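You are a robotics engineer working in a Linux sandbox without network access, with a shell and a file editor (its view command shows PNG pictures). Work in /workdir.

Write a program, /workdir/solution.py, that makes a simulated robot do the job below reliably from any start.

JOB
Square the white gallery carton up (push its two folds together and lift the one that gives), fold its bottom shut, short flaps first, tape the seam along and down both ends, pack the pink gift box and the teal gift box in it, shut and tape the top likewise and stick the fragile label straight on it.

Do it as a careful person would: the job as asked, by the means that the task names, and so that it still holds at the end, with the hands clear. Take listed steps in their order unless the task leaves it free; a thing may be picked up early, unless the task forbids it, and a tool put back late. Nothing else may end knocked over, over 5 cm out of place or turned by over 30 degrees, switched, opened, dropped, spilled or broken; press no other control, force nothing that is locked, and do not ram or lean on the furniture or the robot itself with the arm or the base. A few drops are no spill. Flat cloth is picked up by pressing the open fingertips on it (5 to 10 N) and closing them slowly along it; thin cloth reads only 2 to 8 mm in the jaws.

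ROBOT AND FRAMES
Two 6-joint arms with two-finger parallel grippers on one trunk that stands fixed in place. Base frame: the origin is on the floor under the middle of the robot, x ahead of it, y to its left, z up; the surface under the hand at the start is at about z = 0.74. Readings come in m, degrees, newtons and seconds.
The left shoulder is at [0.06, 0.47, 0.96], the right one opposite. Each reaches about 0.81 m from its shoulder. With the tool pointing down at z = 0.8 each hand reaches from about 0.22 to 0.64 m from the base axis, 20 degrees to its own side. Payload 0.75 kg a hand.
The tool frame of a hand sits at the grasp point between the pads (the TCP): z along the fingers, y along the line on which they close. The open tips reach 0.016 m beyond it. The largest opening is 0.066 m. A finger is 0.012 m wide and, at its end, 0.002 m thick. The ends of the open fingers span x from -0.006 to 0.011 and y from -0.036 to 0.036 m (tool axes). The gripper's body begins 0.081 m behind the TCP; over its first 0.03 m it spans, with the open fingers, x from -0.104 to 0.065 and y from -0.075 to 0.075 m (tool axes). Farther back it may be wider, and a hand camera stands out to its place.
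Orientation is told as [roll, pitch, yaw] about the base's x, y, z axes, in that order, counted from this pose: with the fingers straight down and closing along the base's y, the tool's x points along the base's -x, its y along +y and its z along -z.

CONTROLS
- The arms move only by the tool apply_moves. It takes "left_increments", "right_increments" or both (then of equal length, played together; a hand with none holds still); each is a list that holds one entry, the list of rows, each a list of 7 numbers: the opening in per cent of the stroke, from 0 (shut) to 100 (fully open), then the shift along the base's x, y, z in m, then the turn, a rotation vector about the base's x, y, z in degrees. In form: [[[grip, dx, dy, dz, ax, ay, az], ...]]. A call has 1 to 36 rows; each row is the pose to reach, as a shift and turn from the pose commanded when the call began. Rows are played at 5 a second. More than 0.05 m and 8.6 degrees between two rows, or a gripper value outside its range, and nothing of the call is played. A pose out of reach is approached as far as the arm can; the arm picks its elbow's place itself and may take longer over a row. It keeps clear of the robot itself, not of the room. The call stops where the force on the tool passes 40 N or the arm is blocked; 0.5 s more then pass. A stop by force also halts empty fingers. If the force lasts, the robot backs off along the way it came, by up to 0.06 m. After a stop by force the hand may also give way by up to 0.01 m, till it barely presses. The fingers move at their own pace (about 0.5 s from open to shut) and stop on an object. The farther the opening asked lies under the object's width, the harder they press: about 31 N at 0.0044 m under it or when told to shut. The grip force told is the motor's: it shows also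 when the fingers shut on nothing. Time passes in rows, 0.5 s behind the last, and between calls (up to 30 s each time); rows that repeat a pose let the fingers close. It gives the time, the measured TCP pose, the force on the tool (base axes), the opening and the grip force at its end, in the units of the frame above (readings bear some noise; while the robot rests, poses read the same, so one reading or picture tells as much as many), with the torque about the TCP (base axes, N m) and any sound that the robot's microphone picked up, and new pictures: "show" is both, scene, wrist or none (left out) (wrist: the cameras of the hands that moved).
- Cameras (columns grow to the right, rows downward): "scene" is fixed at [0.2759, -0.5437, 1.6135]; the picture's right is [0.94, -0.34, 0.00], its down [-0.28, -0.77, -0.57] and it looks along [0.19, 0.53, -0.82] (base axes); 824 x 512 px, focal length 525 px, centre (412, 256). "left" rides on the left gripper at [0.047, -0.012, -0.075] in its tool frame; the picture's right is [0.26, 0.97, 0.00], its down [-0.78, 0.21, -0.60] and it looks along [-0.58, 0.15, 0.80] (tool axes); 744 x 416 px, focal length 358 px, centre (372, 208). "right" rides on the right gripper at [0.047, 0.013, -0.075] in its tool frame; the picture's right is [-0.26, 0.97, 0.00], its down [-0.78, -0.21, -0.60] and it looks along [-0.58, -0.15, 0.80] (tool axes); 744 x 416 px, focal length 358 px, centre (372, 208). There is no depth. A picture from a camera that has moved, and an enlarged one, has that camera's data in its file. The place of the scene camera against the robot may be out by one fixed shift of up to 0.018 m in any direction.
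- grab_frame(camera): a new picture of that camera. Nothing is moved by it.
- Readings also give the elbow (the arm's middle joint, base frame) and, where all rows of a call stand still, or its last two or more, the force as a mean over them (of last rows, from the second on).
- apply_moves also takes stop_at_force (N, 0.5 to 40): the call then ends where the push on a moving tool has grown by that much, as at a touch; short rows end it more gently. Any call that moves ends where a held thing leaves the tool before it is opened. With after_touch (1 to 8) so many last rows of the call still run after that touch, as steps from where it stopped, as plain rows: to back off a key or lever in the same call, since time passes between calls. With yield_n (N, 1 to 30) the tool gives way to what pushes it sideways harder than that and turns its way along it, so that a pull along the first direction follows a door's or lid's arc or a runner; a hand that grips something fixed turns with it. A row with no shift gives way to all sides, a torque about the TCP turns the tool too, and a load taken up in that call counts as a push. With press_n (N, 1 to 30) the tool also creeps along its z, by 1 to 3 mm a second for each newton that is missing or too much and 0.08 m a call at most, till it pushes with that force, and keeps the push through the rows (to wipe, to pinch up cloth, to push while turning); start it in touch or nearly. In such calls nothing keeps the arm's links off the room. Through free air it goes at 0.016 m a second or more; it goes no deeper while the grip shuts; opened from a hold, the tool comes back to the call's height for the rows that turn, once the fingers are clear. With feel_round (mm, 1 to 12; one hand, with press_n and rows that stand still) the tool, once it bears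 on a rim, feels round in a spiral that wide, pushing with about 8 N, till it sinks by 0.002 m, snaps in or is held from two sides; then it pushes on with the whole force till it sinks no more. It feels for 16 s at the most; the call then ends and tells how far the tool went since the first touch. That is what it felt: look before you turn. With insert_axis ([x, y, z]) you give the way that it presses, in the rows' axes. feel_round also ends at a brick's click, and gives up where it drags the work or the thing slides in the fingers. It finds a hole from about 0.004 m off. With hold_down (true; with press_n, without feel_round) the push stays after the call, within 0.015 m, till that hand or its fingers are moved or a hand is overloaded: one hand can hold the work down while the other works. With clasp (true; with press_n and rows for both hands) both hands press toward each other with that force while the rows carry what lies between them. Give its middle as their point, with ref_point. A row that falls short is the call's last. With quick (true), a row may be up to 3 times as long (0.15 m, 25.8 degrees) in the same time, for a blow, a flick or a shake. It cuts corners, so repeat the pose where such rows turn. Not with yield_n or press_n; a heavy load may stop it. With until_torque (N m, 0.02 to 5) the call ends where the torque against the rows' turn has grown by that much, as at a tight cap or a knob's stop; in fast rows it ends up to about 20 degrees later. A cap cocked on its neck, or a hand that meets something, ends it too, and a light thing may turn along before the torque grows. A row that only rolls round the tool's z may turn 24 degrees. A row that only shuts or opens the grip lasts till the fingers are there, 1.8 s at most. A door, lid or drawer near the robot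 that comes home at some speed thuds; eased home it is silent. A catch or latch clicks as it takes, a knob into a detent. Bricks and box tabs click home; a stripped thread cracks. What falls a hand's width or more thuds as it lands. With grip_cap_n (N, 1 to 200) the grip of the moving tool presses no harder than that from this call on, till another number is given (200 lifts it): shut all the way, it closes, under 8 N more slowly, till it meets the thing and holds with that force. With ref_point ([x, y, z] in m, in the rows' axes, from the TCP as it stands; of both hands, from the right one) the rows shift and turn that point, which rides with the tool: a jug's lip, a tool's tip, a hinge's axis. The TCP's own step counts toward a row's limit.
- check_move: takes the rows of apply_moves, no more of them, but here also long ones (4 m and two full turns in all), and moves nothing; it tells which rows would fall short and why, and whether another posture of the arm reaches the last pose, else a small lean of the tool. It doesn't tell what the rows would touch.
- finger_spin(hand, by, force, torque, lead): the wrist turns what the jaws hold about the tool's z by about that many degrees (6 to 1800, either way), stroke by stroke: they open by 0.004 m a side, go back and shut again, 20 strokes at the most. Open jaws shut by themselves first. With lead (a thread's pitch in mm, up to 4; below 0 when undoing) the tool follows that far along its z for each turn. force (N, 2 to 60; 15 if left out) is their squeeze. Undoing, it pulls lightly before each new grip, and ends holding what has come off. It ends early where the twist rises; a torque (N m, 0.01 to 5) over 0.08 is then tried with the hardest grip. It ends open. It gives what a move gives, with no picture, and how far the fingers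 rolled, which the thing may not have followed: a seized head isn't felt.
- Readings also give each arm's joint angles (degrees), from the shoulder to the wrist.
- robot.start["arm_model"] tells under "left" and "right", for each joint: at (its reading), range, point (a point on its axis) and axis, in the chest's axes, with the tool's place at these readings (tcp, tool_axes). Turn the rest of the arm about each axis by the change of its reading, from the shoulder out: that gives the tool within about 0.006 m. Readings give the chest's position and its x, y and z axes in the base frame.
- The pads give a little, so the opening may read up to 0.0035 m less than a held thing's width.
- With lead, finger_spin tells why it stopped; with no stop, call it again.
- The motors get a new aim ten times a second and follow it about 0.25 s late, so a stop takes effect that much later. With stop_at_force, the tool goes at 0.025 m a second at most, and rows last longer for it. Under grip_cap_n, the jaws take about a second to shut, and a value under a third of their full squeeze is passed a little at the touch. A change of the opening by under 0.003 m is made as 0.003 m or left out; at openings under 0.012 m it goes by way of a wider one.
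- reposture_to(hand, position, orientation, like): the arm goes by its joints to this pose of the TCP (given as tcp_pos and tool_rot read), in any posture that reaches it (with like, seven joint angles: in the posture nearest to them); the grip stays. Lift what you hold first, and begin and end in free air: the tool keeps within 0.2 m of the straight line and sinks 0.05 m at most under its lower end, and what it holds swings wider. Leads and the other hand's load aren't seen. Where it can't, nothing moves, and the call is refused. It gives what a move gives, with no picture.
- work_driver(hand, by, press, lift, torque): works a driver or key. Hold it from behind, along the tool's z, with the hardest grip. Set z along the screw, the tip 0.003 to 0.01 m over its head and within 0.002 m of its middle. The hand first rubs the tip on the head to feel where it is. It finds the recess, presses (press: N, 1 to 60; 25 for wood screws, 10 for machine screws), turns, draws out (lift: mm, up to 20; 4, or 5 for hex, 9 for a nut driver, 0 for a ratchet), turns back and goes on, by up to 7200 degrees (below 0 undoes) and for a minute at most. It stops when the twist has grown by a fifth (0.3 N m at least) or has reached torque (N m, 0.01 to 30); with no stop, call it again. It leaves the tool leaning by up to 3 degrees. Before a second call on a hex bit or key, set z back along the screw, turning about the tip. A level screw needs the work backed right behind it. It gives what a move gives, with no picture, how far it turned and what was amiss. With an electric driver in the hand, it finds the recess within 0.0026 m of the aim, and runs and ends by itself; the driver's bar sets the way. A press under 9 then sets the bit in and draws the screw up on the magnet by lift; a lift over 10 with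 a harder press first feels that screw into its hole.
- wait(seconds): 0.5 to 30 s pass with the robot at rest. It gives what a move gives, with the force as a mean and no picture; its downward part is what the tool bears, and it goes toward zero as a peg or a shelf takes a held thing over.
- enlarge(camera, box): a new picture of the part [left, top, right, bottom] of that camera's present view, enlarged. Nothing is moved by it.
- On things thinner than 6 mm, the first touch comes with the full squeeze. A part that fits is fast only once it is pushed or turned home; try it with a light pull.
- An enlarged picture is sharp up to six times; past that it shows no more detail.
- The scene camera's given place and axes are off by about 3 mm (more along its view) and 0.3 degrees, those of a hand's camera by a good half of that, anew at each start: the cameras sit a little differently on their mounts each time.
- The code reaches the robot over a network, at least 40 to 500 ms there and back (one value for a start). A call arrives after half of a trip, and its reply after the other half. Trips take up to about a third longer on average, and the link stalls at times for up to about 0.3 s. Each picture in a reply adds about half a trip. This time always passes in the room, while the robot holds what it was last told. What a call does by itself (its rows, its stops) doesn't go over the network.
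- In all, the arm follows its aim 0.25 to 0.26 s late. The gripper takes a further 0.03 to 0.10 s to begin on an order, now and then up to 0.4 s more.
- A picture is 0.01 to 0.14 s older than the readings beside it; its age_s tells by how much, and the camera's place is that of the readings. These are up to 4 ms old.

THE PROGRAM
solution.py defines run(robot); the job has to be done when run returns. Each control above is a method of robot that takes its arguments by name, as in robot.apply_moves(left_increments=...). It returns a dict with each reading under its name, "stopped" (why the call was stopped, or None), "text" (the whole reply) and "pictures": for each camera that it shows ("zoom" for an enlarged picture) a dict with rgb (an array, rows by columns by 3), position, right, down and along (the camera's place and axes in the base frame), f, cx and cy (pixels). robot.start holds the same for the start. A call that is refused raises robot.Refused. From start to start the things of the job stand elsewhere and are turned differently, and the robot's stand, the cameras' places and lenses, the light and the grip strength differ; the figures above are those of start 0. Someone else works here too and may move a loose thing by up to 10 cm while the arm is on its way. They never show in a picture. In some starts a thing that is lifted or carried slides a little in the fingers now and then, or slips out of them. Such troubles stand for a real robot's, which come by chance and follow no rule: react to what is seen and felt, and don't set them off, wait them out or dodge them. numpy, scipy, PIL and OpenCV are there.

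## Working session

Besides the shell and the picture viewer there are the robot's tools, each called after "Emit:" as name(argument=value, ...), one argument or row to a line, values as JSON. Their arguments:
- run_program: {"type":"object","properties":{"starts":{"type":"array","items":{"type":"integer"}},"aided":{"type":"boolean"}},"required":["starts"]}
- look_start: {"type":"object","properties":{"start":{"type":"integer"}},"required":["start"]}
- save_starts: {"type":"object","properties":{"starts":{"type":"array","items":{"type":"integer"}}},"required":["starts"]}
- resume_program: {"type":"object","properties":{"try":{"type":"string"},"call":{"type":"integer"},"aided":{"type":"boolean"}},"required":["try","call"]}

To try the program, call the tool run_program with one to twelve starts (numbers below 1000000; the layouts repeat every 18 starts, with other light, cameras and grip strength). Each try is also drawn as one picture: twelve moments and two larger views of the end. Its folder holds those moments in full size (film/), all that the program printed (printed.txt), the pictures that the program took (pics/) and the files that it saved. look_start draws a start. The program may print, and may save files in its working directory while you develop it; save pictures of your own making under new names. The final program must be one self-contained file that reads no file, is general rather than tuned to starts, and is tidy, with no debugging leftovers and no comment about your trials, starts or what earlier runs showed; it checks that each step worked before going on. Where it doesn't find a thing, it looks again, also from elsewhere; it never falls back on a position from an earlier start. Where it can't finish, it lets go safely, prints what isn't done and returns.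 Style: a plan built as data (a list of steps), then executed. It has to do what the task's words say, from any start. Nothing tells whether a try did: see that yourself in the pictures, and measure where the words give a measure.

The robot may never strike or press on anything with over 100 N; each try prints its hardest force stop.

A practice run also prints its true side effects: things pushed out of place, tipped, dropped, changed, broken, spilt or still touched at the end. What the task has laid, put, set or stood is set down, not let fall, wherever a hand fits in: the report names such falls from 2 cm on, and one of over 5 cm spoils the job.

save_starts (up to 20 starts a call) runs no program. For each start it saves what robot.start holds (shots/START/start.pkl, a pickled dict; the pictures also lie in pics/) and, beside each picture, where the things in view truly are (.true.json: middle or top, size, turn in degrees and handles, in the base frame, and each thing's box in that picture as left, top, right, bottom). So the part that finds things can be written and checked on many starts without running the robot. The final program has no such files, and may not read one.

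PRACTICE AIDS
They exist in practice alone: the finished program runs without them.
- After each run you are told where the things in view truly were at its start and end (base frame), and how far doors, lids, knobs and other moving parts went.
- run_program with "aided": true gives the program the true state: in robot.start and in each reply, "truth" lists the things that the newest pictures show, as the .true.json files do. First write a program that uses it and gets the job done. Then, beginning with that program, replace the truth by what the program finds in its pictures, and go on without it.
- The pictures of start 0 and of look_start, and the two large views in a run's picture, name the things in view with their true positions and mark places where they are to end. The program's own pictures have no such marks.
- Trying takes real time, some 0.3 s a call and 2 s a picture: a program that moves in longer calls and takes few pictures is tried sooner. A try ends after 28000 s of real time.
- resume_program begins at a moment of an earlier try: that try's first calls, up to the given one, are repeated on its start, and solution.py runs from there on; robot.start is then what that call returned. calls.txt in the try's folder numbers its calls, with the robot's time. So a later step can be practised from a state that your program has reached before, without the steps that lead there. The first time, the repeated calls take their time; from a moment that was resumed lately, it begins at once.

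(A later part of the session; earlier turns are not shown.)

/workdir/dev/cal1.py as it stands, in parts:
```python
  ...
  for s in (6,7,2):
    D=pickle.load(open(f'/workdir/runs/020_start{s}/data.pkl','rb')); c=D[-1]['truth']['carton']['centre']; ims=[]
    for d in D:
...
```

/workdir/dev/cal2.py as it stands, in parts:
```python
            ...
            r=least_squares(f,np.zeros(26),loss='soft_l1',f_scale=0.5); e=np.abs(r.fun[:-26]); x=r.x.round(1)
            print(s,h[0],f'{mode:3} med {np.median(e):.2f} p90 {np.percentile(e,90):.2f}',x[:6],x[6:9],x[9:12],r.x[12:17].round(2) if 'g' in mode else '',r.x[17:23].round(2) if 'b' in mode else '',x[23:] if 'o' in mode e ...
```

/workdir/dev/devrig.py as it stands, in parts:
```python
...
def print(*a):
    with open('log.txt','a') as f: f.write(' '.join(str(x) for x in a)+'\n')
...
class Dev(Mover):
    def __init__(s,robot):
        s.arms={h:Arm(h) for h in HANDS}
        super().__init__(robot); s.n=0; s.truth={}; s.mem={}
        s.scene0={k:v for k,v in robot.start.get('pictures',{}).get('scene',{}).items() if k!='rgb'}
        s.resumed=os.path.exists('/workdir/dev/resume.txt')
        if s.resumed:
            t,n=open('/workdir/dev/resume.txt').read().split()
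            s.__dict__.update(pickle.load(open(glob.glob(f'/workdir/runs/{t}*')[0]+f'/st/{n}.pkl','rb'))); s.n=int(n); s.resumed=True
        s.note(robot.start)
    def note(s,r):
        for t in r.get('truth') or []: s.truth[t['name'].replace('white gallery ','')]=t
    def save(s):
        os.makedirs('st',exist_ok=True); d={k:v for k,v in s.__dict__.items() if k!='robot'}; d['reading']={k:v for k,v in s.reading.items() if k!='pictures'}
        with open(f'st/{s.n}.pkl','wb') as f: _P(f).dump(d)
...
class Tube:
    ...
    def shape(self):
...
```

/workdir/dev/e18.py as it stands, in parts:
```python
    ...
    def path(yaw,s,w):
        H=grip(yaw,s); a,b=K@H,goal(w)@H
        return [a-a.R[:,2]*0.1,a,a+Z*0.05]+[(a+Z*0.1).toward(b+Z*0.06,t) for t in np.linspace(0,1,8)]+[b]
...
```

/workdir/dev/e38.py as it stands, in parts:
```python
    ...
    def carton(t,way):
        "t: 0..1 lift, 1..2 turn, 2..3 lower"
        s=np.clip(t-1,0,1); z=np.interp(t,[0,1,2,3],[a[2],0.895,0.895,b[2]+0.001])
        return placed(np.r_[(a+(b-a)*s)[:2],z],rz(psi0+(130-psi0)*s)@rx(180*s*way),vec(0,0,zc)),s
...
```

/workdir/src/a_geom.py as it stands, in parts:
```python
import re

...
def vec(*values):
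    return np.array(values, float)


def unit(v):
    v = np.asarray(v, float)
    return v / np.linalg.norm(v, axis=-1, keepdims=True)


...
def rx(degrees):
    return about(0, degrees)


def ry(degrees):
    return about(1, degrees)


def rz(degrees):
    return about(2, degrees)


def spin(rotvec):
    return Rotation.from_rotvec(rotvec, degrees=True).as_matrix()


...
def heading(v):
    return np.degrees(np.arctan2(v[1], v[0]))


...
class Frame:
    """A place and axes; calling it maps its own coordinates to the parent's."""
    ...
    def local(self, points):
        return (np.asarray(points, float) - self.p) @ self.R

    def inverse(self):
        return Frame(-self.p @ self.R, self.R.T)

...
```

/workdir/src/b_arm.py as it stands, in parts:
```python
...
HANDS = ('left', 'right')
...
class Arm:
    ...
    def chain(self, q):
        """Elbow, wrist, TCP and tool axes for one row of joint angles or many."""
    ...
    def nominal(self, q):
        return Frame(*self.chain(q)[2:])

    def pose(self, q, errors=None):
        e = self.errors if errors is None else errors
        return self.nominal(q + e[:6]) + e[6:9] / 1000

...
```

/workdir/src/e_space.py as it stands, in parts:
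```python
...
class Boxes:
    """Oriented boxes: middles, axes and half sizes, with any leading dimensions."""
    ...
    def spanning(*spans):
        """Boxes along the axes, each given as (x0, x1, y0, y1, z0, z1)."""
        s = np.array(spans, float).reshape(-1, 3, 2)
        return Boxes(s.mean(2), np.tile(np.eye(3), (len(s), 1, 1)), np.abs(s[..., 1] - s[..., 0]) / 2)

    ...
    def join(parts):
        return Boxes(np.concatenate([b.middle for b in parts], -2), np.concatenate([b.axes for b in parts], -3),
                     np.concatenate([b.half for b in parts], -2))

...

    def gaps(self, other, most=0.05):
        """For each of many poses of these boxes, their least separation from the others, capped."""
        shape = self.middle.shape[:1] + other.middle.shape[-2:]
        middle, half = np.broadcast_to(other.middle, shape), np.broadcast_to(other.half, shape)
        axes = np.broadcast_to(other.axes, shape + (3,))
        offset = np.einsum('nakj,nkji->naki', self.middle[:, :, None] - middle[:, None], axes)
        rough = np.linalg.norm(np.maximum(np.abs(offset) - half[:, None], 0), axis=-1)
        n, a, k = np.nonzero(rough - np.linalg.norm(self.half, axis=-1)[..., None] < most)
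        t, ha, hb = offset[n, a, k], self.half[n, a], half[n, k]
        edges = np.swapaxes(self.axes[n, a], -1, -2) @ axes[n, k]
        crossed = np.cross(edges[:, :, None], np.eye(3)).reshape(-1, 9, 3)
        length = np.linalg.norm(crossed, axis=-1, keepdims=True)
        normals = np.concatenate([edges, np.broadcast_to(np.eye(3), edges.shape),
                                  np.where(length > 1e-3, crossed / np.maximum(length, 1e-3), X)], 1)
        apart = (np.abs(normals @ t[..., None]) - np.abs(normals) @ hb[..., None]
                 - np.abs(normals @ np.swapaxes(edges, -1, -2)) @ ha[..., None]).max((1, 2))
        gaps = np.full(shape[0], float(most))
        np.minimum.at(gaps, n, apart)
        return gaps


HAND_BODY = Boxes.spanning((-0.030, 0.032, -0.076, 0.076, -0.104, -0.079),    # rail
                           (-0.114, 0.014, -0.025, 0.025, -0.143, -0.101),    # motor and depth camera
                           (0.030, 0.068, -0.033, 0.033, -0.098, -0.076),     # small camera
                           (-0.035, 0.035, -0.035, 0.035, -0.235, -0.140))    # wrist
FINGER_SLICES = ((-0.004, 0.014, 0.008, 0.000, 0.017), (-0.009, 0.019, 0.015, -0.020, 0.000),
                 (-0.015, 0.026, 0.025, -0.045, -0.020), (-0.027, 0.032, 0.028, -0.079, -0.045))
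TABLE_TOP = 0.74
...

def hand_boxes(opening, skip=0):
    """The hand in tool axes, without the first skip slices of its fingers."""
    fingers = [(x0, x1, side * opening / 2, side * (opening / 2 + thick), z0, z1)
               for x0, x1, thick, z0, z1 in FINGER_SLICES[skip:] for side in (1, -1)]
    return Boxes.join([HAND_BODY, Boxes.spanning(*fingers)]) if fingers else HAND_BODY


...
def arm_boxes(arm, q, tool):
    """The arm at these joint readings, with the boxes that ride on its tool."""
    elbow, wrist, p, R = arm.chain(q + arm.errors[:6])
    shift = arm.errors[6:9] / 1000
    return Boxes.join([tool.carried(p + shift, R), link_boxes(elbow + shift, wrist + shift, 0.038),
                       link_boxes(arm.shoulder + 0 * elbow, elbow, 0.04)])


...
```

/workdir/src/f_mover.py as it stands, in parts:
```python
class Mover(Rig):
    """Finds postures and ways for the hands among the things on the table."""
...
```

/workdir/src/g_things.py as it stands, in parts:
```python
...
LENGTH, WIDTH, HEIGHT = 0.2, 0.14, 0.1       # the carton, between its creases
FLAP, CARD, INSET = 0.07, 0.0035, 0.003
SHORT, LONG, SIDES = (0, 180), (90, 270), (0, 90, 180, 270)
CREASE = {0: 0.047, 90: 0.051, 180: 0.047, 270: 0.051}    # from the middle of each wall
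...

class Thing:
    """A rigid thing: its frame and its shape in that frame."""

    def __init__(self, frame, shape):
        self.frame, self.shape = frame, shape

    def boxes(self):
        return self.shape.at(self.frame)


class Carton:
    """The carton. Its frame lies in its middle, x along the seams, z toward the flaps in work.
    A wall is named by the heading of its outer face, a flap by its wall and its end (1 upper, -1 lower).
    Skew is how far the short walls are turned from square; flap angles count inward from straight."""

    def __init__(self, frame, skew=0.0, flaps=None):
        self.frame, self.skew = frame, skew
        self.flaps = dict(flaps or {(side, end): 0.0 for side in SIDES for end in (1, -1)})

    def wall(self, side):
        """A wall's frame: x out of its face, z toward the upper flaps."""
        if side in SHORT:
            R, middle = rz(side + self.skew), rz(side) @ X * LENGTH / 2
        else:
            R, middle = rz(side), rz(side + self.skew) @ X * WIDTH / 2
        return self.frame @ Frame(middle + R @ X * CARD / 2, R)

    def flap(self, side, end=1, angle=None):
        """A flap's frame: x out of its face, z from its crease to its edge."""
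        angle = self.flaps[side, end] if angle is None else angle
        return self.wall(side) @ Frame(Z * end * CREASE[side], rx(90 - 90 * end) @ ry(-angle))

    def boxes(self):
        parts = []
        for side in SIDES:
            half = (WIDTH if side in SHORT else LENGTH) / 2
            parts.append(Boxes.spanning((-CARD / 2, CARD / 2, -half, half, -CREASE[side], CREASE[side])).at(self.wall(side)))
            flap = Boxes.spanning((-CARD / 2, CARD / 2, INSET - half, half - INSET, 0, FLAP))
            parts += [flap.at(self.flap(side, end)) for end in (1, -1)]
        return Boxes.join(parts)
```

View /workdir/pics/m.png

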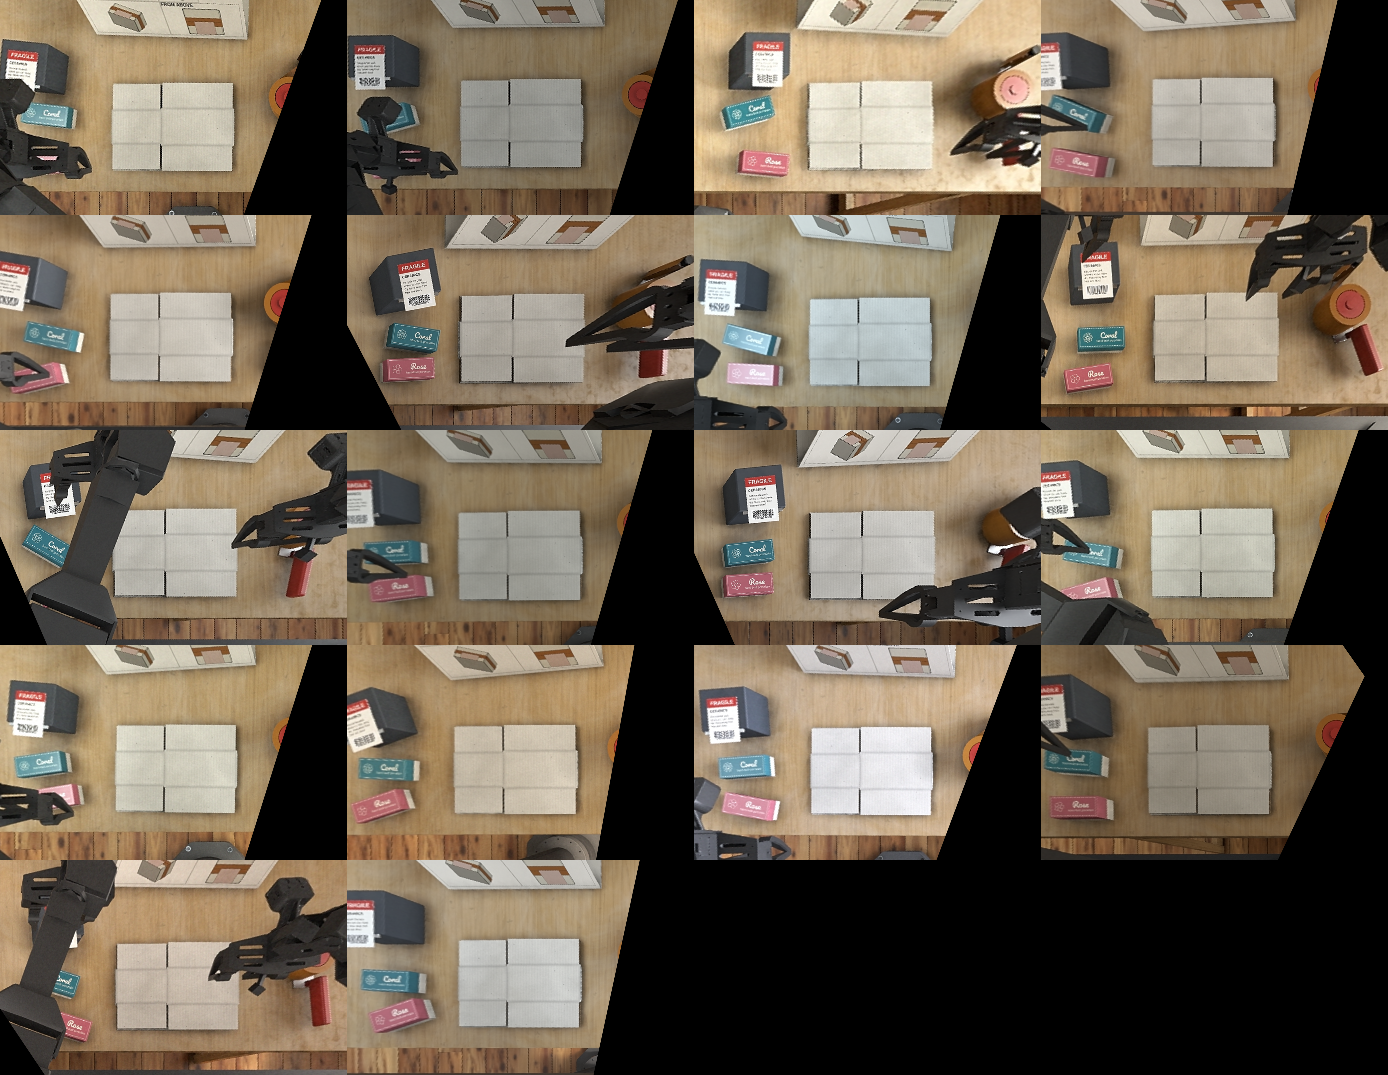

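```bash
cd /workdir; mkdir -p dev/old; cp -r src dev/old/src_v2; cp dev/devrig.py dev/old/devrig_v2.py; mv dev/e[0-9]*.py dev/a[12].py dev/c[12].py dev/f[1-5].py dev/old/
python3 - <<'E'
import re
p='/workdir/src/e_space.py'; s=open(p).read()
s=s.replace('''    def gaps(self, other, most=0.05):''','''    def grown(self, margin):
        return Boxes(self.middle, self.axes, self.half + margin)

    def lowest(self):
        return (self.middle[:, 2] - (np.abs(self.axes[:, 2]) * self.half).sum(1)).min()

    def edges(self, spacing):
        """Points along all but the shortest edges, and the edges' directions."""
        points, ways = [], []
        for middle, axes, half in zip(self.middle, self.axes, self.half):
            for axis in np.nonzero(half > 0.004)[0]:
                n = int(np.ceil(2 * half[axis] / spacing - 0.01))
                signs = np.stack(np.meshgrid((2 * np.arange(n) + 1) / n - 1, (-1, 1), (-1, 1)), -1).reshape(-1, 3)
                points.append(middle + (np.roll(signs, axis, 1) * half) @ axes.T)
                ways.append(np.tile(axes[:, axis], (4 * n, 1)))
        return np.concatenate(points), np.concatenate(ways)

    def hide(self, eye, points, beyond=1.0):
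        """Whether the line from the eye to each point, lengthened beyond times, meets a box."""
        start = np.einsum('kj,kji->ki', eye - self.middle, self.axes)[:, None]
        way = (points - eye) @ self.axes + 1e-12
        a, b = (-self.half[:, None] - start) / way, (self.half[:, None] - start) / way
        near, far = np.minimum(a, b).max(-1), np.maximum(a, b).min(-1)
        return ((near < far) & (far > 0) & (near < beyond)).any(0)

    def gaps(self, other, most=0.05):''')
s=s.replace('''def hand_boxes(opening, skip=0):
    """The hand in tool axes, without the first skip slices of its fingers."""
    fingers = [(x0, x1, side * opening / 2, side * (opening / 2 + thick), z0, z1)
               for x0, x1, thick, z0, z1 in FINGER_SLICES[skip:] for side in (1, -1)]
    return Boxes.join([HAND_BODY, Boxes.spanning(*fingers)]) if fingers else HAND_BODY
''','''def finger_boxes(opening, skip=0):
    """The fingers in tool axes, without their first skip slices."""
    return Boxes.spanning(*[(x0, x1, side * opening / 2, side * (opening / 2 + thick), z0, z1)
                            for x0, x1, thick, z0, z1 in FINGER_SLICES[skip:] for side in (1, -1)])


def hand_boxes(opening, skip=0):
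    return Boxes.join([HAND_BODY, finger_boxes(opening, skip)])
''')
open(p,'w').write(s)
E
cat > src/c_view.py <<'E'
# ----------------------------------------------------------------- cameras

CAMERA_PLACE = {'left': vec(0.047, -0.012, -0.075), 'right': vec(0.047, 0.013, -0.075)}


def ramp(x, zero, one):
    return np.clip((x - zero) / (one - zero), 0, 1)


# How well a tint (light, warm, green) agrees with each colour, from 0 to 1.
COLOURS = {
    'white': lambda light, warm, green: ramp(abs(warm), 0.28, 0.1) * ramp(abs(green), 0.14, 0.08) * ramp(light, -1.3, -0.9),
    'pink': lambda light, warm, green: ramp(green, -0.06, -0.14) * ramp(warm, 0.85, 0.65) * ramp(light, -1.7, -1.3),
    'teal': lambda light, warm, green: ramp(green - warm, 0.16, 0.3) * ramp(light, -1.7, -1.3),
    'red': lambda light, warm, green: ramp(green, -0.1, -0.25) * ramp(warm, 0.25, 0.5),
}


class View:
    """A picture, with the camera's place as told and as it truly is."""

    def __init__(self, picture, arm=None, q=None):
        self.rgb = np.asarray(picture['rgb'])[..., :3]
        self.f, self.centre = picture['f'], vec(picture['cx'], picture['cy']) - 0.5
        axes = np.column_stack([picture['right'], picture['down'], picture['along']])
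        self.told = Frame(picture['position'], Rotation.from_matrix(axes).as_matrix())
        self.arm, self.q, self.frame = arm, q, self.told
        self.blockers = None    # boxes that stand in the way
        self.cast = np.zeros(3)

    def camera(self, errors):
        """The camera's true frame, given the errors of its arm or, for the scene camera, its own."""
        if self.arm is None:
            return Frame(self.told.p + errors[:3] / 1000, spin(errors[3:]) @ self.told.R)
        mount = self.arm.nominal(self.q).inverse() @ self.told
        return self.arm.pose(self.q, errors) @ Frame(mount.p + errors[9:12] / 1000, spin(errors[12:]) @ mount.R)

    def project(self, points, frame=None):
        d = (frame or self.frame).local(points)
        return self.centre + self.f * d[..., :2] / np.maximum(d[..., 2:], 1e-3)

    def rays(self, pixels):
        u = (np.asarray(pixels, float) - self.centre) / self.f
        return np.concatenate([u, np.ones_like(u[..., :1])], -1) @ self.frame.R.T

    def within(self, pixels):
        return ((pixels > 1) & (pixels < np.array(self.rgb.shape[1::-1]) - 2)).all(-1)

    def shows(self, points):
        return self.within(self.project(points)) & ~self.blockers.hide(self.frame.p, points)

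    @cached_property
    def tints(self):
        """Per pixel: the logarithms of brightness, of red over blue and of green over both."""
        red, green, blue = cv2.split(np.log(cv2.GaussianBlur(self.rgb.astype(np.float32), (0, 0), 0.7) + 4))
        light = (red + green + blue) / 3
        return cv2.merge([light - np.percentile(light[::4, ::4], 92), red - blue, green - (red + blue) / 2])

    def tint(self, pixels):
        """The tints at a grid of pixels, without the camera's colour cast."""
        return cv2.remap(self.tints, pixels.astype(np.float32), None, cv2.INTER_LINEAR,
                         borderMode=cv2.BORDER_REPLICATE) - self.cast.astype(np.float32)

    def likeness(self, colour, pixels):
        return COLOURS[colour](*np.moveaxis(self.tint(pixels), -1, 0))


E
sed -i 's/^import re$/import re\nfrom functools import cached_property/' src/a_geom.py
cat > src/h_sight.py <<'E'
# ------------------------------------------------- fitting shapes to pictures

STEPS = 24    # samples on either side of an edge


class Outline:
    """The edges of a thing that one view shows: pixels, normals, and on which side the thing lies."""

    def __init__(self, view, thing):
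        points, ways = thing.edges()
        body, eye = thing.body(), view.frame.p
        index = np.nonzero(view.shows(points))[0]
        index = index[~body.grown(-0.0003).hide(eye, points[index])]
        along = view.project(points[index] + 0.001 * ways[index]) - view.project(points[index])
        scale = view.f / view.frame.local(points[index])[:, 2]
        clear = np.linalg.norm(along, axis=1) > 0.00025 * scale
        self.view, self.index, self.scale = view, index[clear], scale[clear]
        self.points, self.along = points[self.index], unit(along[clear])
        self.pixels, self.normals = view.project(self.points), self.along[:, ::-1] * vec(1, -1)
        aside = self.normals * (0.0007 * self.scale)[:, None]
        behind, ahead = (body.hide(eye, eye + view.rays(self.pixels + s * aside), 9) for s in (-1, 1))
        self.side = behind * 1.0 - ahead

    def offsets(self, points, frame=None):
        """How far across its edge each point of another pose of the thing appears, in metres."""
        return ((self.view.project(points[self.index], frame) - self.pixels) * self.normals).sum(1) / self.scale

    def profiles(self, colour, reach):
        """Across each edge: how much the picture looks like an edge there, and like the thing's border."""
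        across = np.linspace(-reach, reach, 2 * STEPS + 1) * self.scale[:, None]
        lines = self.pixels[:, None] + across[..., None] * self.normals[:, None]
        gap = np.maximum(0.8, 1.5 * reach / STEPS * self.scale)[:, None, None] * self.normals[:, None]
        run = (0.0012 * self.scale)[:, None, None] * self.along[:, None]
        change = sum(self.view.tint(lines + gap + k * run) - self.view.tint(lines - gap + k * run) for k in (-1, 0, 1))
        strength = np.linalg.norm(change * vec(1, 1.5, 1.5), axis=-1) / 3
        like = sum(self.view.likeness(colour, lines - k * gap) - self.view.likeness(colour, lines + k * gap)
                   for k in (0.5, 1.5, 3)) / 3
        seen = self.view.within(lines)
        return seen * strength / (strength + 0.15), seen * like * self.side[:, None]


def climb(profiles, slopes, start, reach):
    """The change of parameters, in spreads, that lays the edges best on their profiles."""
    random, n = np.random.default_rng(0), len(start)
    slopes = (slopes * STEPS / reach).astype(np.float32)
    rows = np.arange(len(profiles), dtype=np.float32)
    profiles = profiles.astype(np.float32)

    def score(changes):
        columns = STEPS + changes.astype(np.float32) @ slopes.T
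        values = cv2.remap(profiles, columns, np.broadcast_to(rows, columns.shape).copy(), cv2.INTER_LINEAR,
                           borderValue=0.1)
        return values.sum(1) - ((start + changes) ** 2).sum(1)

    moving = np.maximum((np.abs(slopes) > 0.2 * np.abs(slopes).max(0)).mean(0), 0.02) ** -0.5
    metric = (slopes * moving).T @ (slopes * moving) / len(slopes) / (0.35 * STEPS) ** 2 + np.eye(n)
    spread = np.linalg.inv(metric)
    best, cover = np.zeros(n), spread
    for _ in range(12):
        changes = random.multivariate_normal(best, cover, 300)
        elite = changes[np.argsort(-score(changes))[:30]]
        cover = 0.3 * cover + 0.7 * (elite - best).T @ (elite - best) / len(elite) * 0.7
        best = elite.mean(0)
    for size in (2.0, 0.3):
        for k in range(n):
            changes = best + np.outer(np.linspace(-size, size, 41), np.eye(n)[k]) / np.sqrt(metric[k, k])
            best = changes[np.argmax(score(changes))]
    return best


def fit(build, spread, views, reaches=(0.024, 0.009, 0.004)):
    """Fits build(parameters) to the views. Gives the thing, its outlines, and the share of its
    border that the pictures bear out."""
    spread = np.asarray(spread, float)
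    p = np.zeros(len(spread))
    for reach in reaches:
        thing = build(p * spread)
        outlines = [o for o in (Outline(view, thing) for view in views) if len(o.index)]
        if sum(np.abs(o.side).sum() for o in outlines) < 8:
            return thing, [], 0.0
        nudged = [build((p + 0.01 * e) * spread).edges()[0] for e in np.eye(len(p))]
        slopes = np.concatenate([np.column_stack([o.offsets(points) / 0.01 for points in nudged]) for o in outlines])
        p = p + climb(np.concatenate([sum(o.profiles(thing.colour, reach)) for o in outlines]), slopes, p, reach)
    thing = build(p * spread)
    outlines = [o for o in (Outline(view, thing) for view in views) if len(o.index)]
    for o in outlines:
        edge, border = (profile[:, STEPS - 2:STEPS + 3].max(1) for profile in o.profiles(thing.colour, 0.012))
        o.sharp, o.borne = edge > 0.4, border > 0.25
    return thing, outlines, sum(o.borne.sum() for o in outlines) / max(8, sum(np.abs(o.side).sum() for o in outlines))


def locate(thing, views, shifts, turns):
    """Shifts and turns the thing on the table to where the colours fit its border best."""
    best = -np.inf, thing
    for turn in turns:
        turned, score, count = thing.moved(0, 0, turn), np.zeros(len(shifts)), np.zeros(len(shifts))
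        for view in views:
            eye = view.frame.p
            points, ways = turned.edges()
            aside = unit(np.cross(ways, points - eye))
            behind, ahead = (turned.body().hide(eye, points + s * 0.0007 * aside, 9) for s in (-1, 1))
            border = np.nonzero(behind != ahead)[0]
            border = border[np.linspace(0, len(border) - 1, 60).astype(int)]
            outward = aside[border] * np.where(behind[border], 0.007, -0.007)[:, None]
            inner, outer = (view.project(points[border] + s * outward + shifts[:, None]) for s in (-1, 1))
            seen = view.within(inner) & view.within(outer)
            score += (seen * (view.likeness(thing.colour, inner) - view.likeness(thing.colour, outer))).sum(1)
            count += seen.sum(1)
        score /= np.maximum(count, 60)
        k = np.argmax(score)
        if score[k] > best[0]:
            best = score[k], thing.moved(*shifts[k, :2], turn)
    return best[1]


def grid(xs, ys, step):
    x, y = np.meshgrid(np.arange(xs[0], xs[1] + 1e-6, step), np.arange(ys[0], ys[1] + 1e-6, step))
    return np.column_stack([x.ravel(), y.ravel(), np.zeros(x.size)])


E
python3 - <<'E'
p='/workdir/src/g_things.py'; s=open(p).read()
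i=s.index('class Thing:')
s=s[:i]+'''class Thing:
    """A rigid thing: its frame, its shape in that frame, and its colour."""

    def __init__(self, frame, shape, colour=None):
        self.frame, self.shape, self.colour = frame, shape, colour

    def boxes(self):
        """The room that it takes."""
        return self.shape.at(self.frame)

    def body(self):
        """The part of it that has its colour."""
        return self.boxes()

    def edges(self):
        return self.body().edges(0.005)

    def at(self, frame):
        thing = copy.copy(self)
        thing.frame = frame
        return thing

    def moved(self, x, y, turn):
        return self.at(self.frame.turned(rz(turn), self.frame.p) + vec(x, y, 0))

    def on_table(self):
        return self.at(self.frame + Z * (TABLE_TOP - self.boxes().lowest()))


class Carton(Thing):
    """The carton. Its frame lies in its middle, x along the seams, z toward the flaps in work.
    A wall is named by the heading of its outer face, a flap by its wall and its end (1 upper, -1 lower).
    Skew is how far the short walls are turned from square; flap angles count inward from straight."""

    def __init__(self, frame, skew, flaps, front):
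        super().__init__(frame, None, 'white')
        self.skew, self.flaps, self.front = skew, flaps, front

    def bent(self, flaps, skew=None):
        return Carton(self.frame, self.skew if skew is None else skew, {**self.flaps, **flaps}, self.front)

    def from_other_end(self):
        """The same carton, with z toward its other flaps."""
        return Carton(Frame(self.frame.p, self.frame.R @ rx(180)), -self.skew,
                      {(-side % 360, -end): angle for (side, end), angle in self.flaps.items()}, -self.front % 360)

    def facing(self, way):
        """The same carton, with x the way along its seams that is nearer to this one."""
        if self.frame.R[:, 0] @ way >= 0:
            return self
        return Carton(Frame(self.frame.p, self.frame.R @ rz(180)), self.skew,
                      {((side + 180) % 360, end): angle for (side, end), angle in self.flaps.items()},
                      (self.front + 180) % 360)

    def wall(self, side):
        """A wall's frame: x out of its face, z toward the upper flaps."""
        if side in SHORT:
            R, middle = rz(side + self.skew), rz(side) @ X * LENGTH / 2
        else:
            R, middle = rz(side), rz(side + self.skew) @ X * WIDTH / 2
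        return self.frame @ Frame(middle + R @ X * CARD / 2, R)

    def flap(self, side, end=1, angle=None):
        """A flap's frame: x out of its face, z from its crease to its edge."""
        angle = self.flaps[side, end] if angle is None else angle
        return self.wall(side) @ Frame(Z * end * CREASE[side], rx(90 - 90 * end) @ ry(-angle))

    def boxes(self):
        parts = []
        for side in SIDES:
            half = (WIDTH if side in SHORT else LENGTH) / 2
            wall = Boxes.spanning((-CARD / 2, CARD / 2, -half, half, -CREASE[side], CREASE[side]))
            flap = Boxes.spanning((-CARD / 2, CARD / 2, INSET - half, half - INSET, 0, FLAP))
            parts += [wall.at(self.wall(side))] + [flap.at(self.flap(side, end)) for end in (1, -1)]
        return Boxes.join(parts)

    def edges(self):
        return self.boxes().edges(0.01)


def flat_carton(x, y):
    """The carton as it comes: on its front wall, with its bottom flaps toward the robot."""
    flaps = {(side, end): 0.0 for side in SIDES for end in (1, -1)}
    return Carton(Frame(vec(x, y, 0), np.column_stack([Y, -Z, -X])), -88.0, flaps, 90).on_table()


'''
open(p,'w').write(s)
E
sed -i 's/^import re$/import copy\nimport re/' src/a_geom.py
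cat > dev/lib.py <<'E'
"loads the sources for offline use"
import glob,pickle,builtins,json,sys,os,time
for _f in sorted(glob.glob('/workdir/src/[a-y]_*.py')): exec(compile(open(_f).read(),_f,'exec'))
_print=print
if os.path.exists('/workdir/dev/dev3.py'): exec(open('/workdir/dev/dev3.py').read()); print=_print
np.set_printoptions(suppress=True,linewidth=200)
def rundir(run): return glob.glob(f'/workdir/runs/{run}*')[0]
def state(run,n): return pickle.load(open(rundir(run)+f'/st/{n}.pkl','rb'))
from PIL import Image
def loadpic(path):
    p=json.load(open(path[:-4]+'.json')); p['rgb']=np.array(Image.open(path).convert('RGB')); return p
def shot_truth(s):
    T={}
    for x in sorted(glob.glob(f'/workdir/shots/{s}/pics/*.true.json')):
        d=json.load(open(x))
        for t in (d if isinstance(d,list) else d.get('things',d)): T[t['name'].replace('white gallery ','')]=t
    return T
def plan_view(v,F,xr,yr,res=0.0005,grid=0.02):
    xs=np.arange(xr[0],xr[1],res); ys=np.arange(yr[1],yr[0],-res); P=F(np.stack([*np.meshgrid(xs,ys),np.zeros((len(ys),len(xs)))],-1))
    im=cv2.remap(v.rgb,v.project(P).astype(np.float32),None,cv2.INTER_LINEAR)
    if grid:
        for x in np.arange(np.ceil(xr[0]/grid),xr[1]/grid)*grid:
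            u=int(round((x-xr[0])/res)); im[::3,min(u,len(xs)-1)]=(0,255,255); cv2.putText(im,f'{x*1000:.0f}',(u+1,10),0,0.35,(0,0,255))
        for y in np.arange(np.ceil(yr[0]/grid),yr[1]/grid)*grid:
            u=int(round((yr[1]-y)/res)); im[min(u,len(ys)-1),::3]=(0,255,255); cv2.putText(im,f'{y*1000:.0f}',(1,u-2),0,0.35,(0,0,255))
    return im
def overlay(v,thing,k=1.0,box=None):
    o=Outline(v,thing); im=cv2.resize(v.rgb,None,fx=k,fy=k,interpolation=cv2.INTER_AREA if k<1 else cv2.INTER_CUBIC)
    for u,s in zip((o.pixels+0.5)*k-0.5,o.side): cv2.circle(im,tuple(int(round(x*8)) for x in u),8,(255,0,0) if s else (0,0,255),-1,cv2.LINE_AA,3)
    if box and len(o.pixels): a=np.maximum(o.pixels.min(0)*k-15,0).astype(int); b=(o.pixels.max(0)*k+15).astype(int); im=im[a[1]:b[1],a[0]:b[0]]
    return im
def show(ims,cols=1,name='m'):
    h=max(i.shape[0] for i in ims); w=max(i.shape[1] for i in ims); rows=-(-len(ims)//cols); M=np.zeros((rows*h,cols*w,3),np.uint8)
    for k,i in enumerate(ims): M[k//cols*h:k//cols*h+i.shape[0],k%cols*w:k%cols*w+i.shape[1]]=i if i.ndim==3 else i[...,None]
    Image.fromarray(M).save(f'/workdir/pics/{name}.png')
E
cat > dev/t.py <<'E'
exec(open('/workdir/dev/lib.py').read())
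class Rb: pass
def rig_of(r):
    b=Rb(); b.start=r; return Mover(b)
def blockers(g,cam): return Boxes.join([finger_boxes(0.066).at(g.pose(h)) if h==cam else arm_boxes(g.arms[h],g.q(h),hand_boxes(0.066)) for h in HANDS]).grown(0.002)
ims=[]
for s in range(18):
    st=pickle.load(open(f'/workdir/shots/{s}/start.pkl','rb')); T=shot_truth(s); g=rig_of(st); v=g.view('scene',st['pictures']['scene']); v.blockers=blockers(g,'scene')
    t0=time.time(); P=grid((0.3,0.7),(-0.45,0.35),0.02)+Z*TABLE_TOP; P=P[v.shows(P)]
    v.cast=(np.median(v.tint(v.project(P)[None])[0],0)-vec(0,0.33,0.04))*vec(0,1,1)
    C=locate(flat_carton(0.47,-0.15),[v],grid((-0.15,0.2),(-0.3,0.3),0.008),range(-15,16,5)); t1=time.time()
    D,o,q=fit(lambda p:C.moved(*p),(0.01,0.01,4),[v])
    c=np.array(T['carton back wall']['centre'])
    print(s,((C.wall(270).p-c)*1000).round(),((D.wall(270).p-c)*1000).round(),heading(D.frame.R[:,0]).round(1),round(q,2),len(o[0].index),f'{t1-t0:.1f} {time.time()-t1:.1f}')
    if s in(2,8,16,5): ims.append(overlay(v,D,3,1))
show(ims,2)
E
python3 dev/t.py
```

```text
0 [-6.  7. -1.] [-6.  7. -1.] 89.6 0.98 478 0.3 0.1
1 [ 8.  6. -1.] [ 4.  4. -1.] 89.9 0.97 479 0.3 0.1
2 [ 0. -4. -1.] [ 2. -5. -1.] 90.0 1.0 480 0.3 0.1
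3 [12.  8. -1.] [ 5. 11. -1.] 89.8 0.77 480 0.3 0.1
4 [ 5. 12. -1.] [ 6. 13. -1.] 89.7 0.77 479 0.3 0.1
5 [ 4. -4. -1.] [ 4.  0. -1.] 90.0 0.74 451 0.3 0.1
6 [-6.  0. -1.] [-7. -2. -1.] 89.9 0.88 478 0.3 0.1
7 [12.  0. -1.] [ 7.  2. -1.] 89.9 1.0 466 0.3 0.1
8 [ 4.  0. -1.] [ 6. -1. -1.] 89.9 1.0 261 0.3 0.1
9 [-6. 12. -1.] [-5.  8. -1.] 90.3 0.67 480 0.3 0.1
10 [ 2. -6. -1.] [ 3. -6. -1.] 90.0 0.67 453 0.3 0.1
11 [ 4. 10. -1.] [ 4. 11. -1.] 90.1 0.77 479 0.3 0.1
12 [ 6. -2. -1.] [ 3. -0. -1.] 89.3 1.0 480 0.3 0.1
13 [ 4. 22. -1.] [-1. 20. -1.] 90.1 0.74 562 0.3 0.1
14 [ 0. -4. -1.] [-4. -6. -1.] 89.7 0.98 478 0.3 0.1
15 [ 4. 20. -1.] [-1. 22. -1.] 89.9 0.7 472 0.3 0.1
16 [-4. -8. -1.] [-1. -7. -1.] 90.0 1.0 445 0.3 0.1
17 [ 4. 10. -1.] [ 3. 10. -1.] 89.9 0.8 519 0.3 0.1
```

View /workdir/pics/m.png

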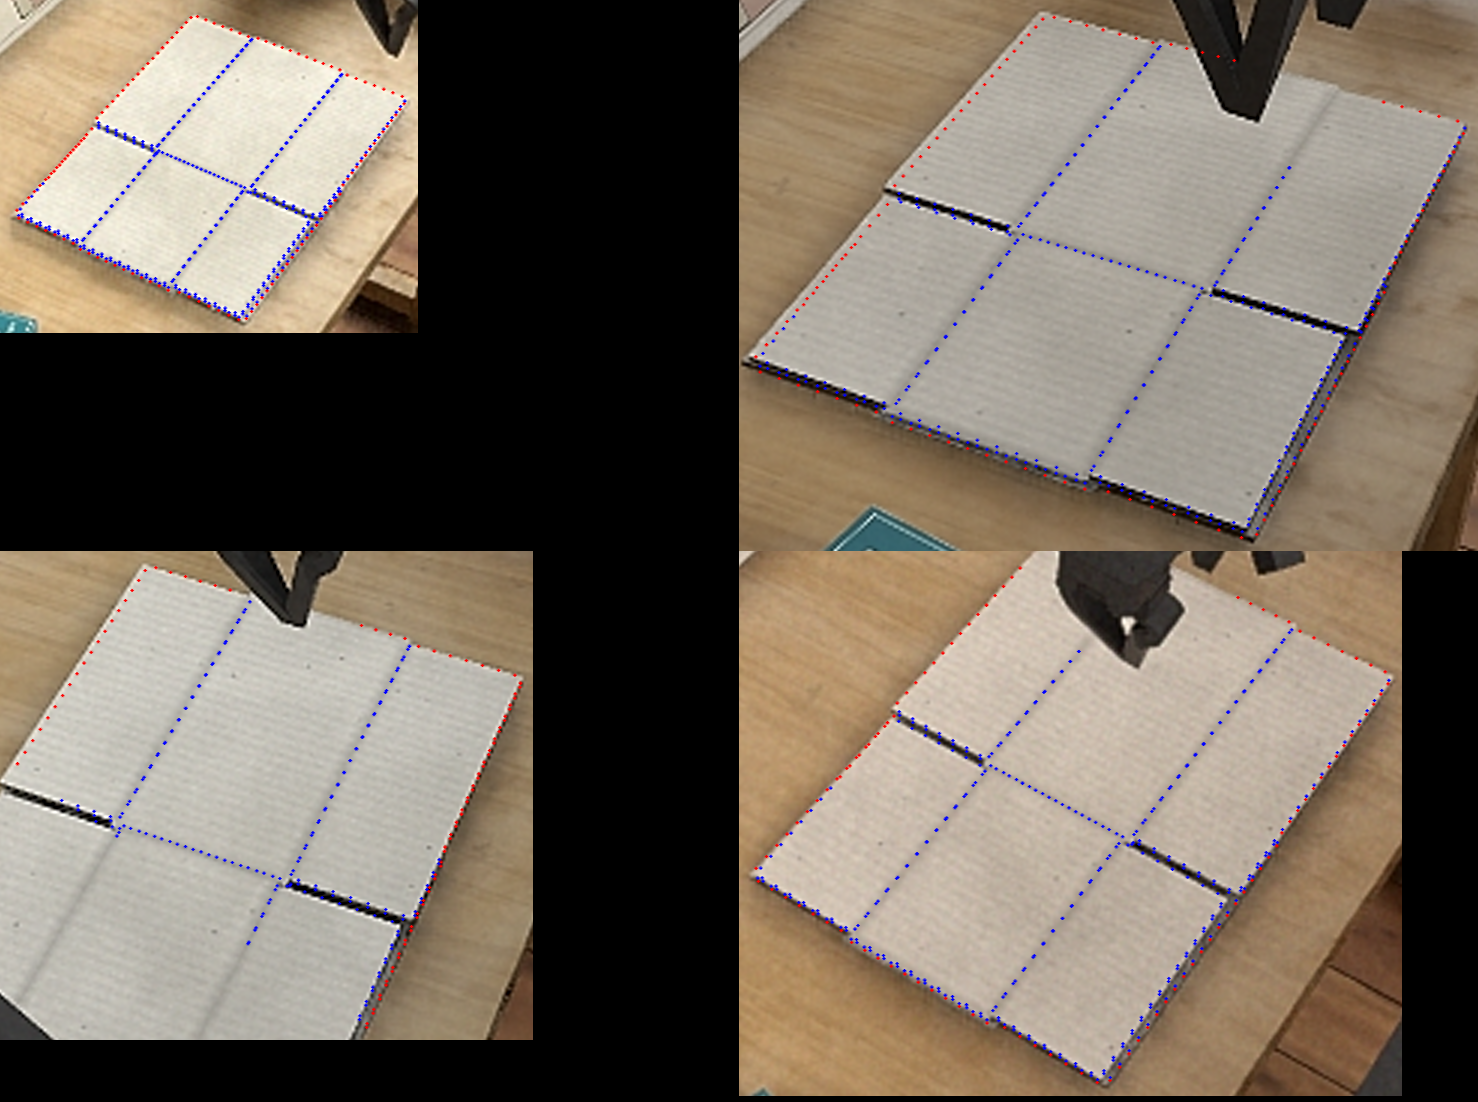

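```bash
cd /workdir; cat > dev/t.py <<'E'
exec(open('/workdir/dev/lib.py').read())
class Rb: pass
def rig_of(r):
    b=Rb(); b.start=r; return Mover(b)
def blockers(g,cam): return Boxes.join([finger_boxes(0.066).at(g.pose(h)) if h==cam else arm_boxes(g.arms[h],g.q(h),hand_boxes(0.066)).grown(0.01) for h in HANDS])
def torque(arm,q):
    def U(q):
        e,w,p,R=arm.chain(q); return 0.4*e[2]+0.375*(e[2]+w[2])+0.1*w[2]+0.75*(p-0.11*R[:,2]-0.01*R[:,0])[2]
    return np.array([(U(q+0.01*j)-U(q-0.01*j))/np.radians(0.02)*9.81 for j in np.eye(6)])
ims=[]; OUT={}
for s in (6,7,2):
    D=pickle.load(open(f'/workdir/runs/020_start{s}/data.pkl','rb')); c=D[-1]['truth']['carton']['centre']
    C=flat_carton(0,0); C=C.moved(*(c-C.wall(90).p)[:2],0); V=[]
    for d in D[1:]:
        g=rig_of(d['r']); v=g.view(d['cam'],d['pic']); v.blockers=blockers(g,d['cam'])
        P=C.frame.p+grid((-0.08,0.08),(-0.12,0.12),0.01); P=P[v.shows(P)]
        if len(P)<20: continue
        v.cast=np.median(v.tint(v.project(P)[None])[0],0)*vec(0,1,1)
        wrist=d['cam']!='scene'
        E,o,q=fit(lambda p:C.at(C.frame.turned(spin(p[:3]),v.frame.p)+p[3:]),[4,4,4,.008,.008,.008] if wrist else [.4,.4,.4,.012,.012,.012],[v],(0.07,0.03,0.012,0.005,0.003) if wrist else (0.03,0.012,0.005))
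        o=o[0]; V.append((d['cam'],v,o,q))
        if q<0.7: ims.append(overlay(v,E,0.6))
    print(s,[round(x[3],2) for x in V]); OUT[s]=V
    pts=C.edges()[0]
    for h in HANDS:
        W=[x for x in V if x[0]==h and x[3]>0.6]; arm=W[0][1].arm; tau=[torque(arm,x[1].q) for x in W]
        for mode in ('','g'):
            def f(x):
                r=[]
                for (_,v,o,_),t in zip(W,tau):
                    e=x[:15].copy(); e[1:6]-=x[15:20]*(t-np.mean(tau,0))[1:]*(mode=='g')
                    r.append(o.offsets(pts,v.camera(e))[o.sharp]*1000)
                return np.r_[np.concatenate(r),x[:6]/3,x[6:9]/4,x[9:12]/2,x[12:15]/0.2,x[15:]/1]
            r=least_squares(f,np.zeros(20),loss='soft_l1',f_scale=0.5); e=np.abs(r.fun[:-20])
            print(' ',h[0],mode,f'med {np.median(e):.2f} p90 {np.percentile(e,90):.2f}',r.x[:15].round(1),r.x[15:].round(2),np.std(tau,0).round(2) if mode else '')
if ims: show(ims[:9],3)
E
time python3 dev/t.py; grep -A2 "^CAL" dev/devrig.py
```

```text
6 [np.float64(1.0), np.float64(0.84), np.float64(1.0), np.float64(0.99), np.float64(0.95), np.float64(0.99), np.float64(1.0), np.float64(1.0), np.float64(1.0), np.float64(0.98), np.float64(1.0), np.float64(1.0), np.float64(1.0), np.float64(1.0), np.float64(1.0), np.float64(1.0), np.float64(1.0), np.float64(1.0), np.float64(1.0), np.float64(1.0), np.float64(1.0), np.float64(0.99), np.float64(1.0), np.float64(1.0), np.float64(1.0), np.float64(1.0), np.float64(1.0), np.float64(1.0), np.float64(1.0)]
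  l  med 0.31 p90 0.73 [ 1.   0.  -0.6 -3.4 -0.5  0.4 -4.8 -4.1 -4.1 -0.1  0.7  0.2  0.6  0.2 -0. ] [0. 0. 0. 0. 0.] 
  l g med 0.30 p90 0.71 [ 1.1  0.  -0.5 -3.3 -0.5  0.4 -4.5 -4.  -2.8  0.1  0.6  1.5  0.5  0.1 -0. ] [ 0.01 -0.15  0.38  0.34 -3.29] [0.   0.78 0.07 0.14 0.07 0.01]
  r  med 0.24 p90 0.65 [-0.8 -0.1 -0.2  2.5 -0.   0.6 -0.7 -0.9 -3.2  0.3 -0.5  0.1  0.2  0.1  0. ] [0. 0. 0. 0. 0.] 
  r g med 0.23 p90 0.60 [-0.9 -0.5  0.2  2.4 -0.1  0.5 -0.6  0.9 -3.8  0.2 -0.9  0.7  0.1  0.2  0. ] [ 0.05  0.05  0.35  0.1  -0.53] [0.   0.96 0.1  0.1  0.08 0.01]
7 [np.float64(0.72), np.float64(0.78), np.float64(0.97), np.float64(0.95), np.float64(0.96), np.float64(0.98), np.float64(1.0), np.float64(1.0), np.float64(0.92), np.float64(1.0), np.float64(1.0), np.float64(1.0), np.float64(1.0), np.float64(1.0), np.float64(1.0), np.float64(1.0), np.float64(0.96), np.float64(1.0), np.float64(1.0), np.float64(1.0), np.float64(1.0), np.float64(1.0), np.float64(1.0), np.float64(1.0), np.float64(1.0), np.float64(1.0), np.float64(1.0), np.float64(1.0), np.float64(1.0)]
  l  med 0.21 p90 0.74 [ 0.3  0.4 -1.1 -2.1  3.3  2.7  6.2 -2.4 -8.4 -2.5 -0.4 -4.1 -0.  -0.   0. ] [0. 0. 0. 0. 0.] 
  l g med 0.21 p90 0.65 [ 0.3  0.7 -1.3 -2.1  3.3  2.7  6.  -1.7 -6.2 -2.2 -0.4 -3.8 -0.1 -0.1  0. ] [-0.04 -0.08  0.   -0.08 -4.09] [0.   0.95 0.08 0.12 0.09 0.01]
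  r  med 0.21 p90 0.61 [ 0.6 -0.2  0.2 -1.5  1.4 -1.4  6.2  0.1 -2.2 -0.3  0.4  1.2  0.1  0.  -0. ] [0. 0. 0. 0. 0.] 
  r g med 0.20 p90 0.55 [ 0.6  0.1 -0.1 -1.5  1.4 -1.4  6.3 -1.2 -2.9 -0.1  0.8 -0.2  0.1  0.  -0. ] [-0.04 -0.12 -0.46 -0.13 -1.92] [0.   0.82 0.11 0.11 0.09 0.01]
2 [np.float64(0.71), np.float64(0.94), np.float64(0.9), np.float64(1.0), np.float64(0.91), np.float64(0.55), np.float64(1.0), np.float64(0.51), np.float64(0.92), np.float64(0.92), np.float64(0.81), np.float64(0.89), np.float64(0.71), np.float64(0.98), np.float64(0.99), np.float64(0.85), np.float64(0.97), np.float64(0.81), np.float64(0.92), np.float64(0.92), np.float64(0.95), np.float64(0.98), np.float64(0.96), np.float64(1.0), np.float64(0.92), np.float64(1.0), np.float64(0.74), np.float64(0.91), np.float64(0.87)]
  l  med 0.20 p90 0.63 [ 0.1  0.3 -0.  -0.4 -0.1 -5.  -0.8 -0.9  3.6 -0.6 -2.1  4.8  0.  -0.2  0. ] [0. 0. 0. 0. 0.] 
  l g med 0.20 p90 0.59 [ 0.2  0.4 -0.3 -0.4 -0.  -4.9  0.5  0.4  0.9 -0.9 -2.6  2.7 -0.  -0.1  0. ] [-0.02  0.17 -0.41 -0.29  4.28] [0.   0.61 0.07 0.15 0.06 0.02]
  r  med 0.20 p90 0.60 [ 0.2  0.2  0.2 -1.1  1.   6.7  5.5  0.5 -0.3  2.6 -0.1 -0.  -0.  -0.1  0. ] [0. 0. 0. 0. 0.] 
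  r g med 0.19 p90 0.58 [ 0.2  0.2  0.1 -1.1  1.1  6.7  5.3  0.5  0.4  2.5 -0.2  0.6 -0.1 -0.1  0. ] [-0.01 -0.18  0.14  0.14 -0.23] [0.   0.82 0.06 0.08 0.07 0.01]
CAL={6:{'left':[0.9,0.1,-0.3,-3.4,-0.8,0.5,-5.8,-4.4,-0.1,-0.3,0.4,0.8,0.5,0.3,0],'right':[-0.9,0,-0.2,2.5,-0.2,0.5,-0.9,-0.6,0,-0.2,-0.8,-0.1,0.1,0.3,0]},
     7:{'left':[0.2,0.3,-0.7,-2.1,3.0,2.6,5.4,-2.9,-4.6,-2.7,0.2,-3.5,0.1,0,0],'right':[0.6,0.1,0.2,-1.5,1.3,-1.4,6.4,0.1,0.7,-1,0.2,0.7,0,0.2,0]},
     2:{'left':[0.1,0.2,-0.2,-0.5,0,-4.9,-1.2,0.2,0.4,-2.1,-0.8,2.6,0.2,0,0],'right':[0.1,0.4,0.2,-1.1,0.9,6.8,5.4,2.4,3.8,2.2,-0.2,-0.1,0,0,0]}}
real	0m25.409s
user	0m42.187s
sys	0m0.564s
```

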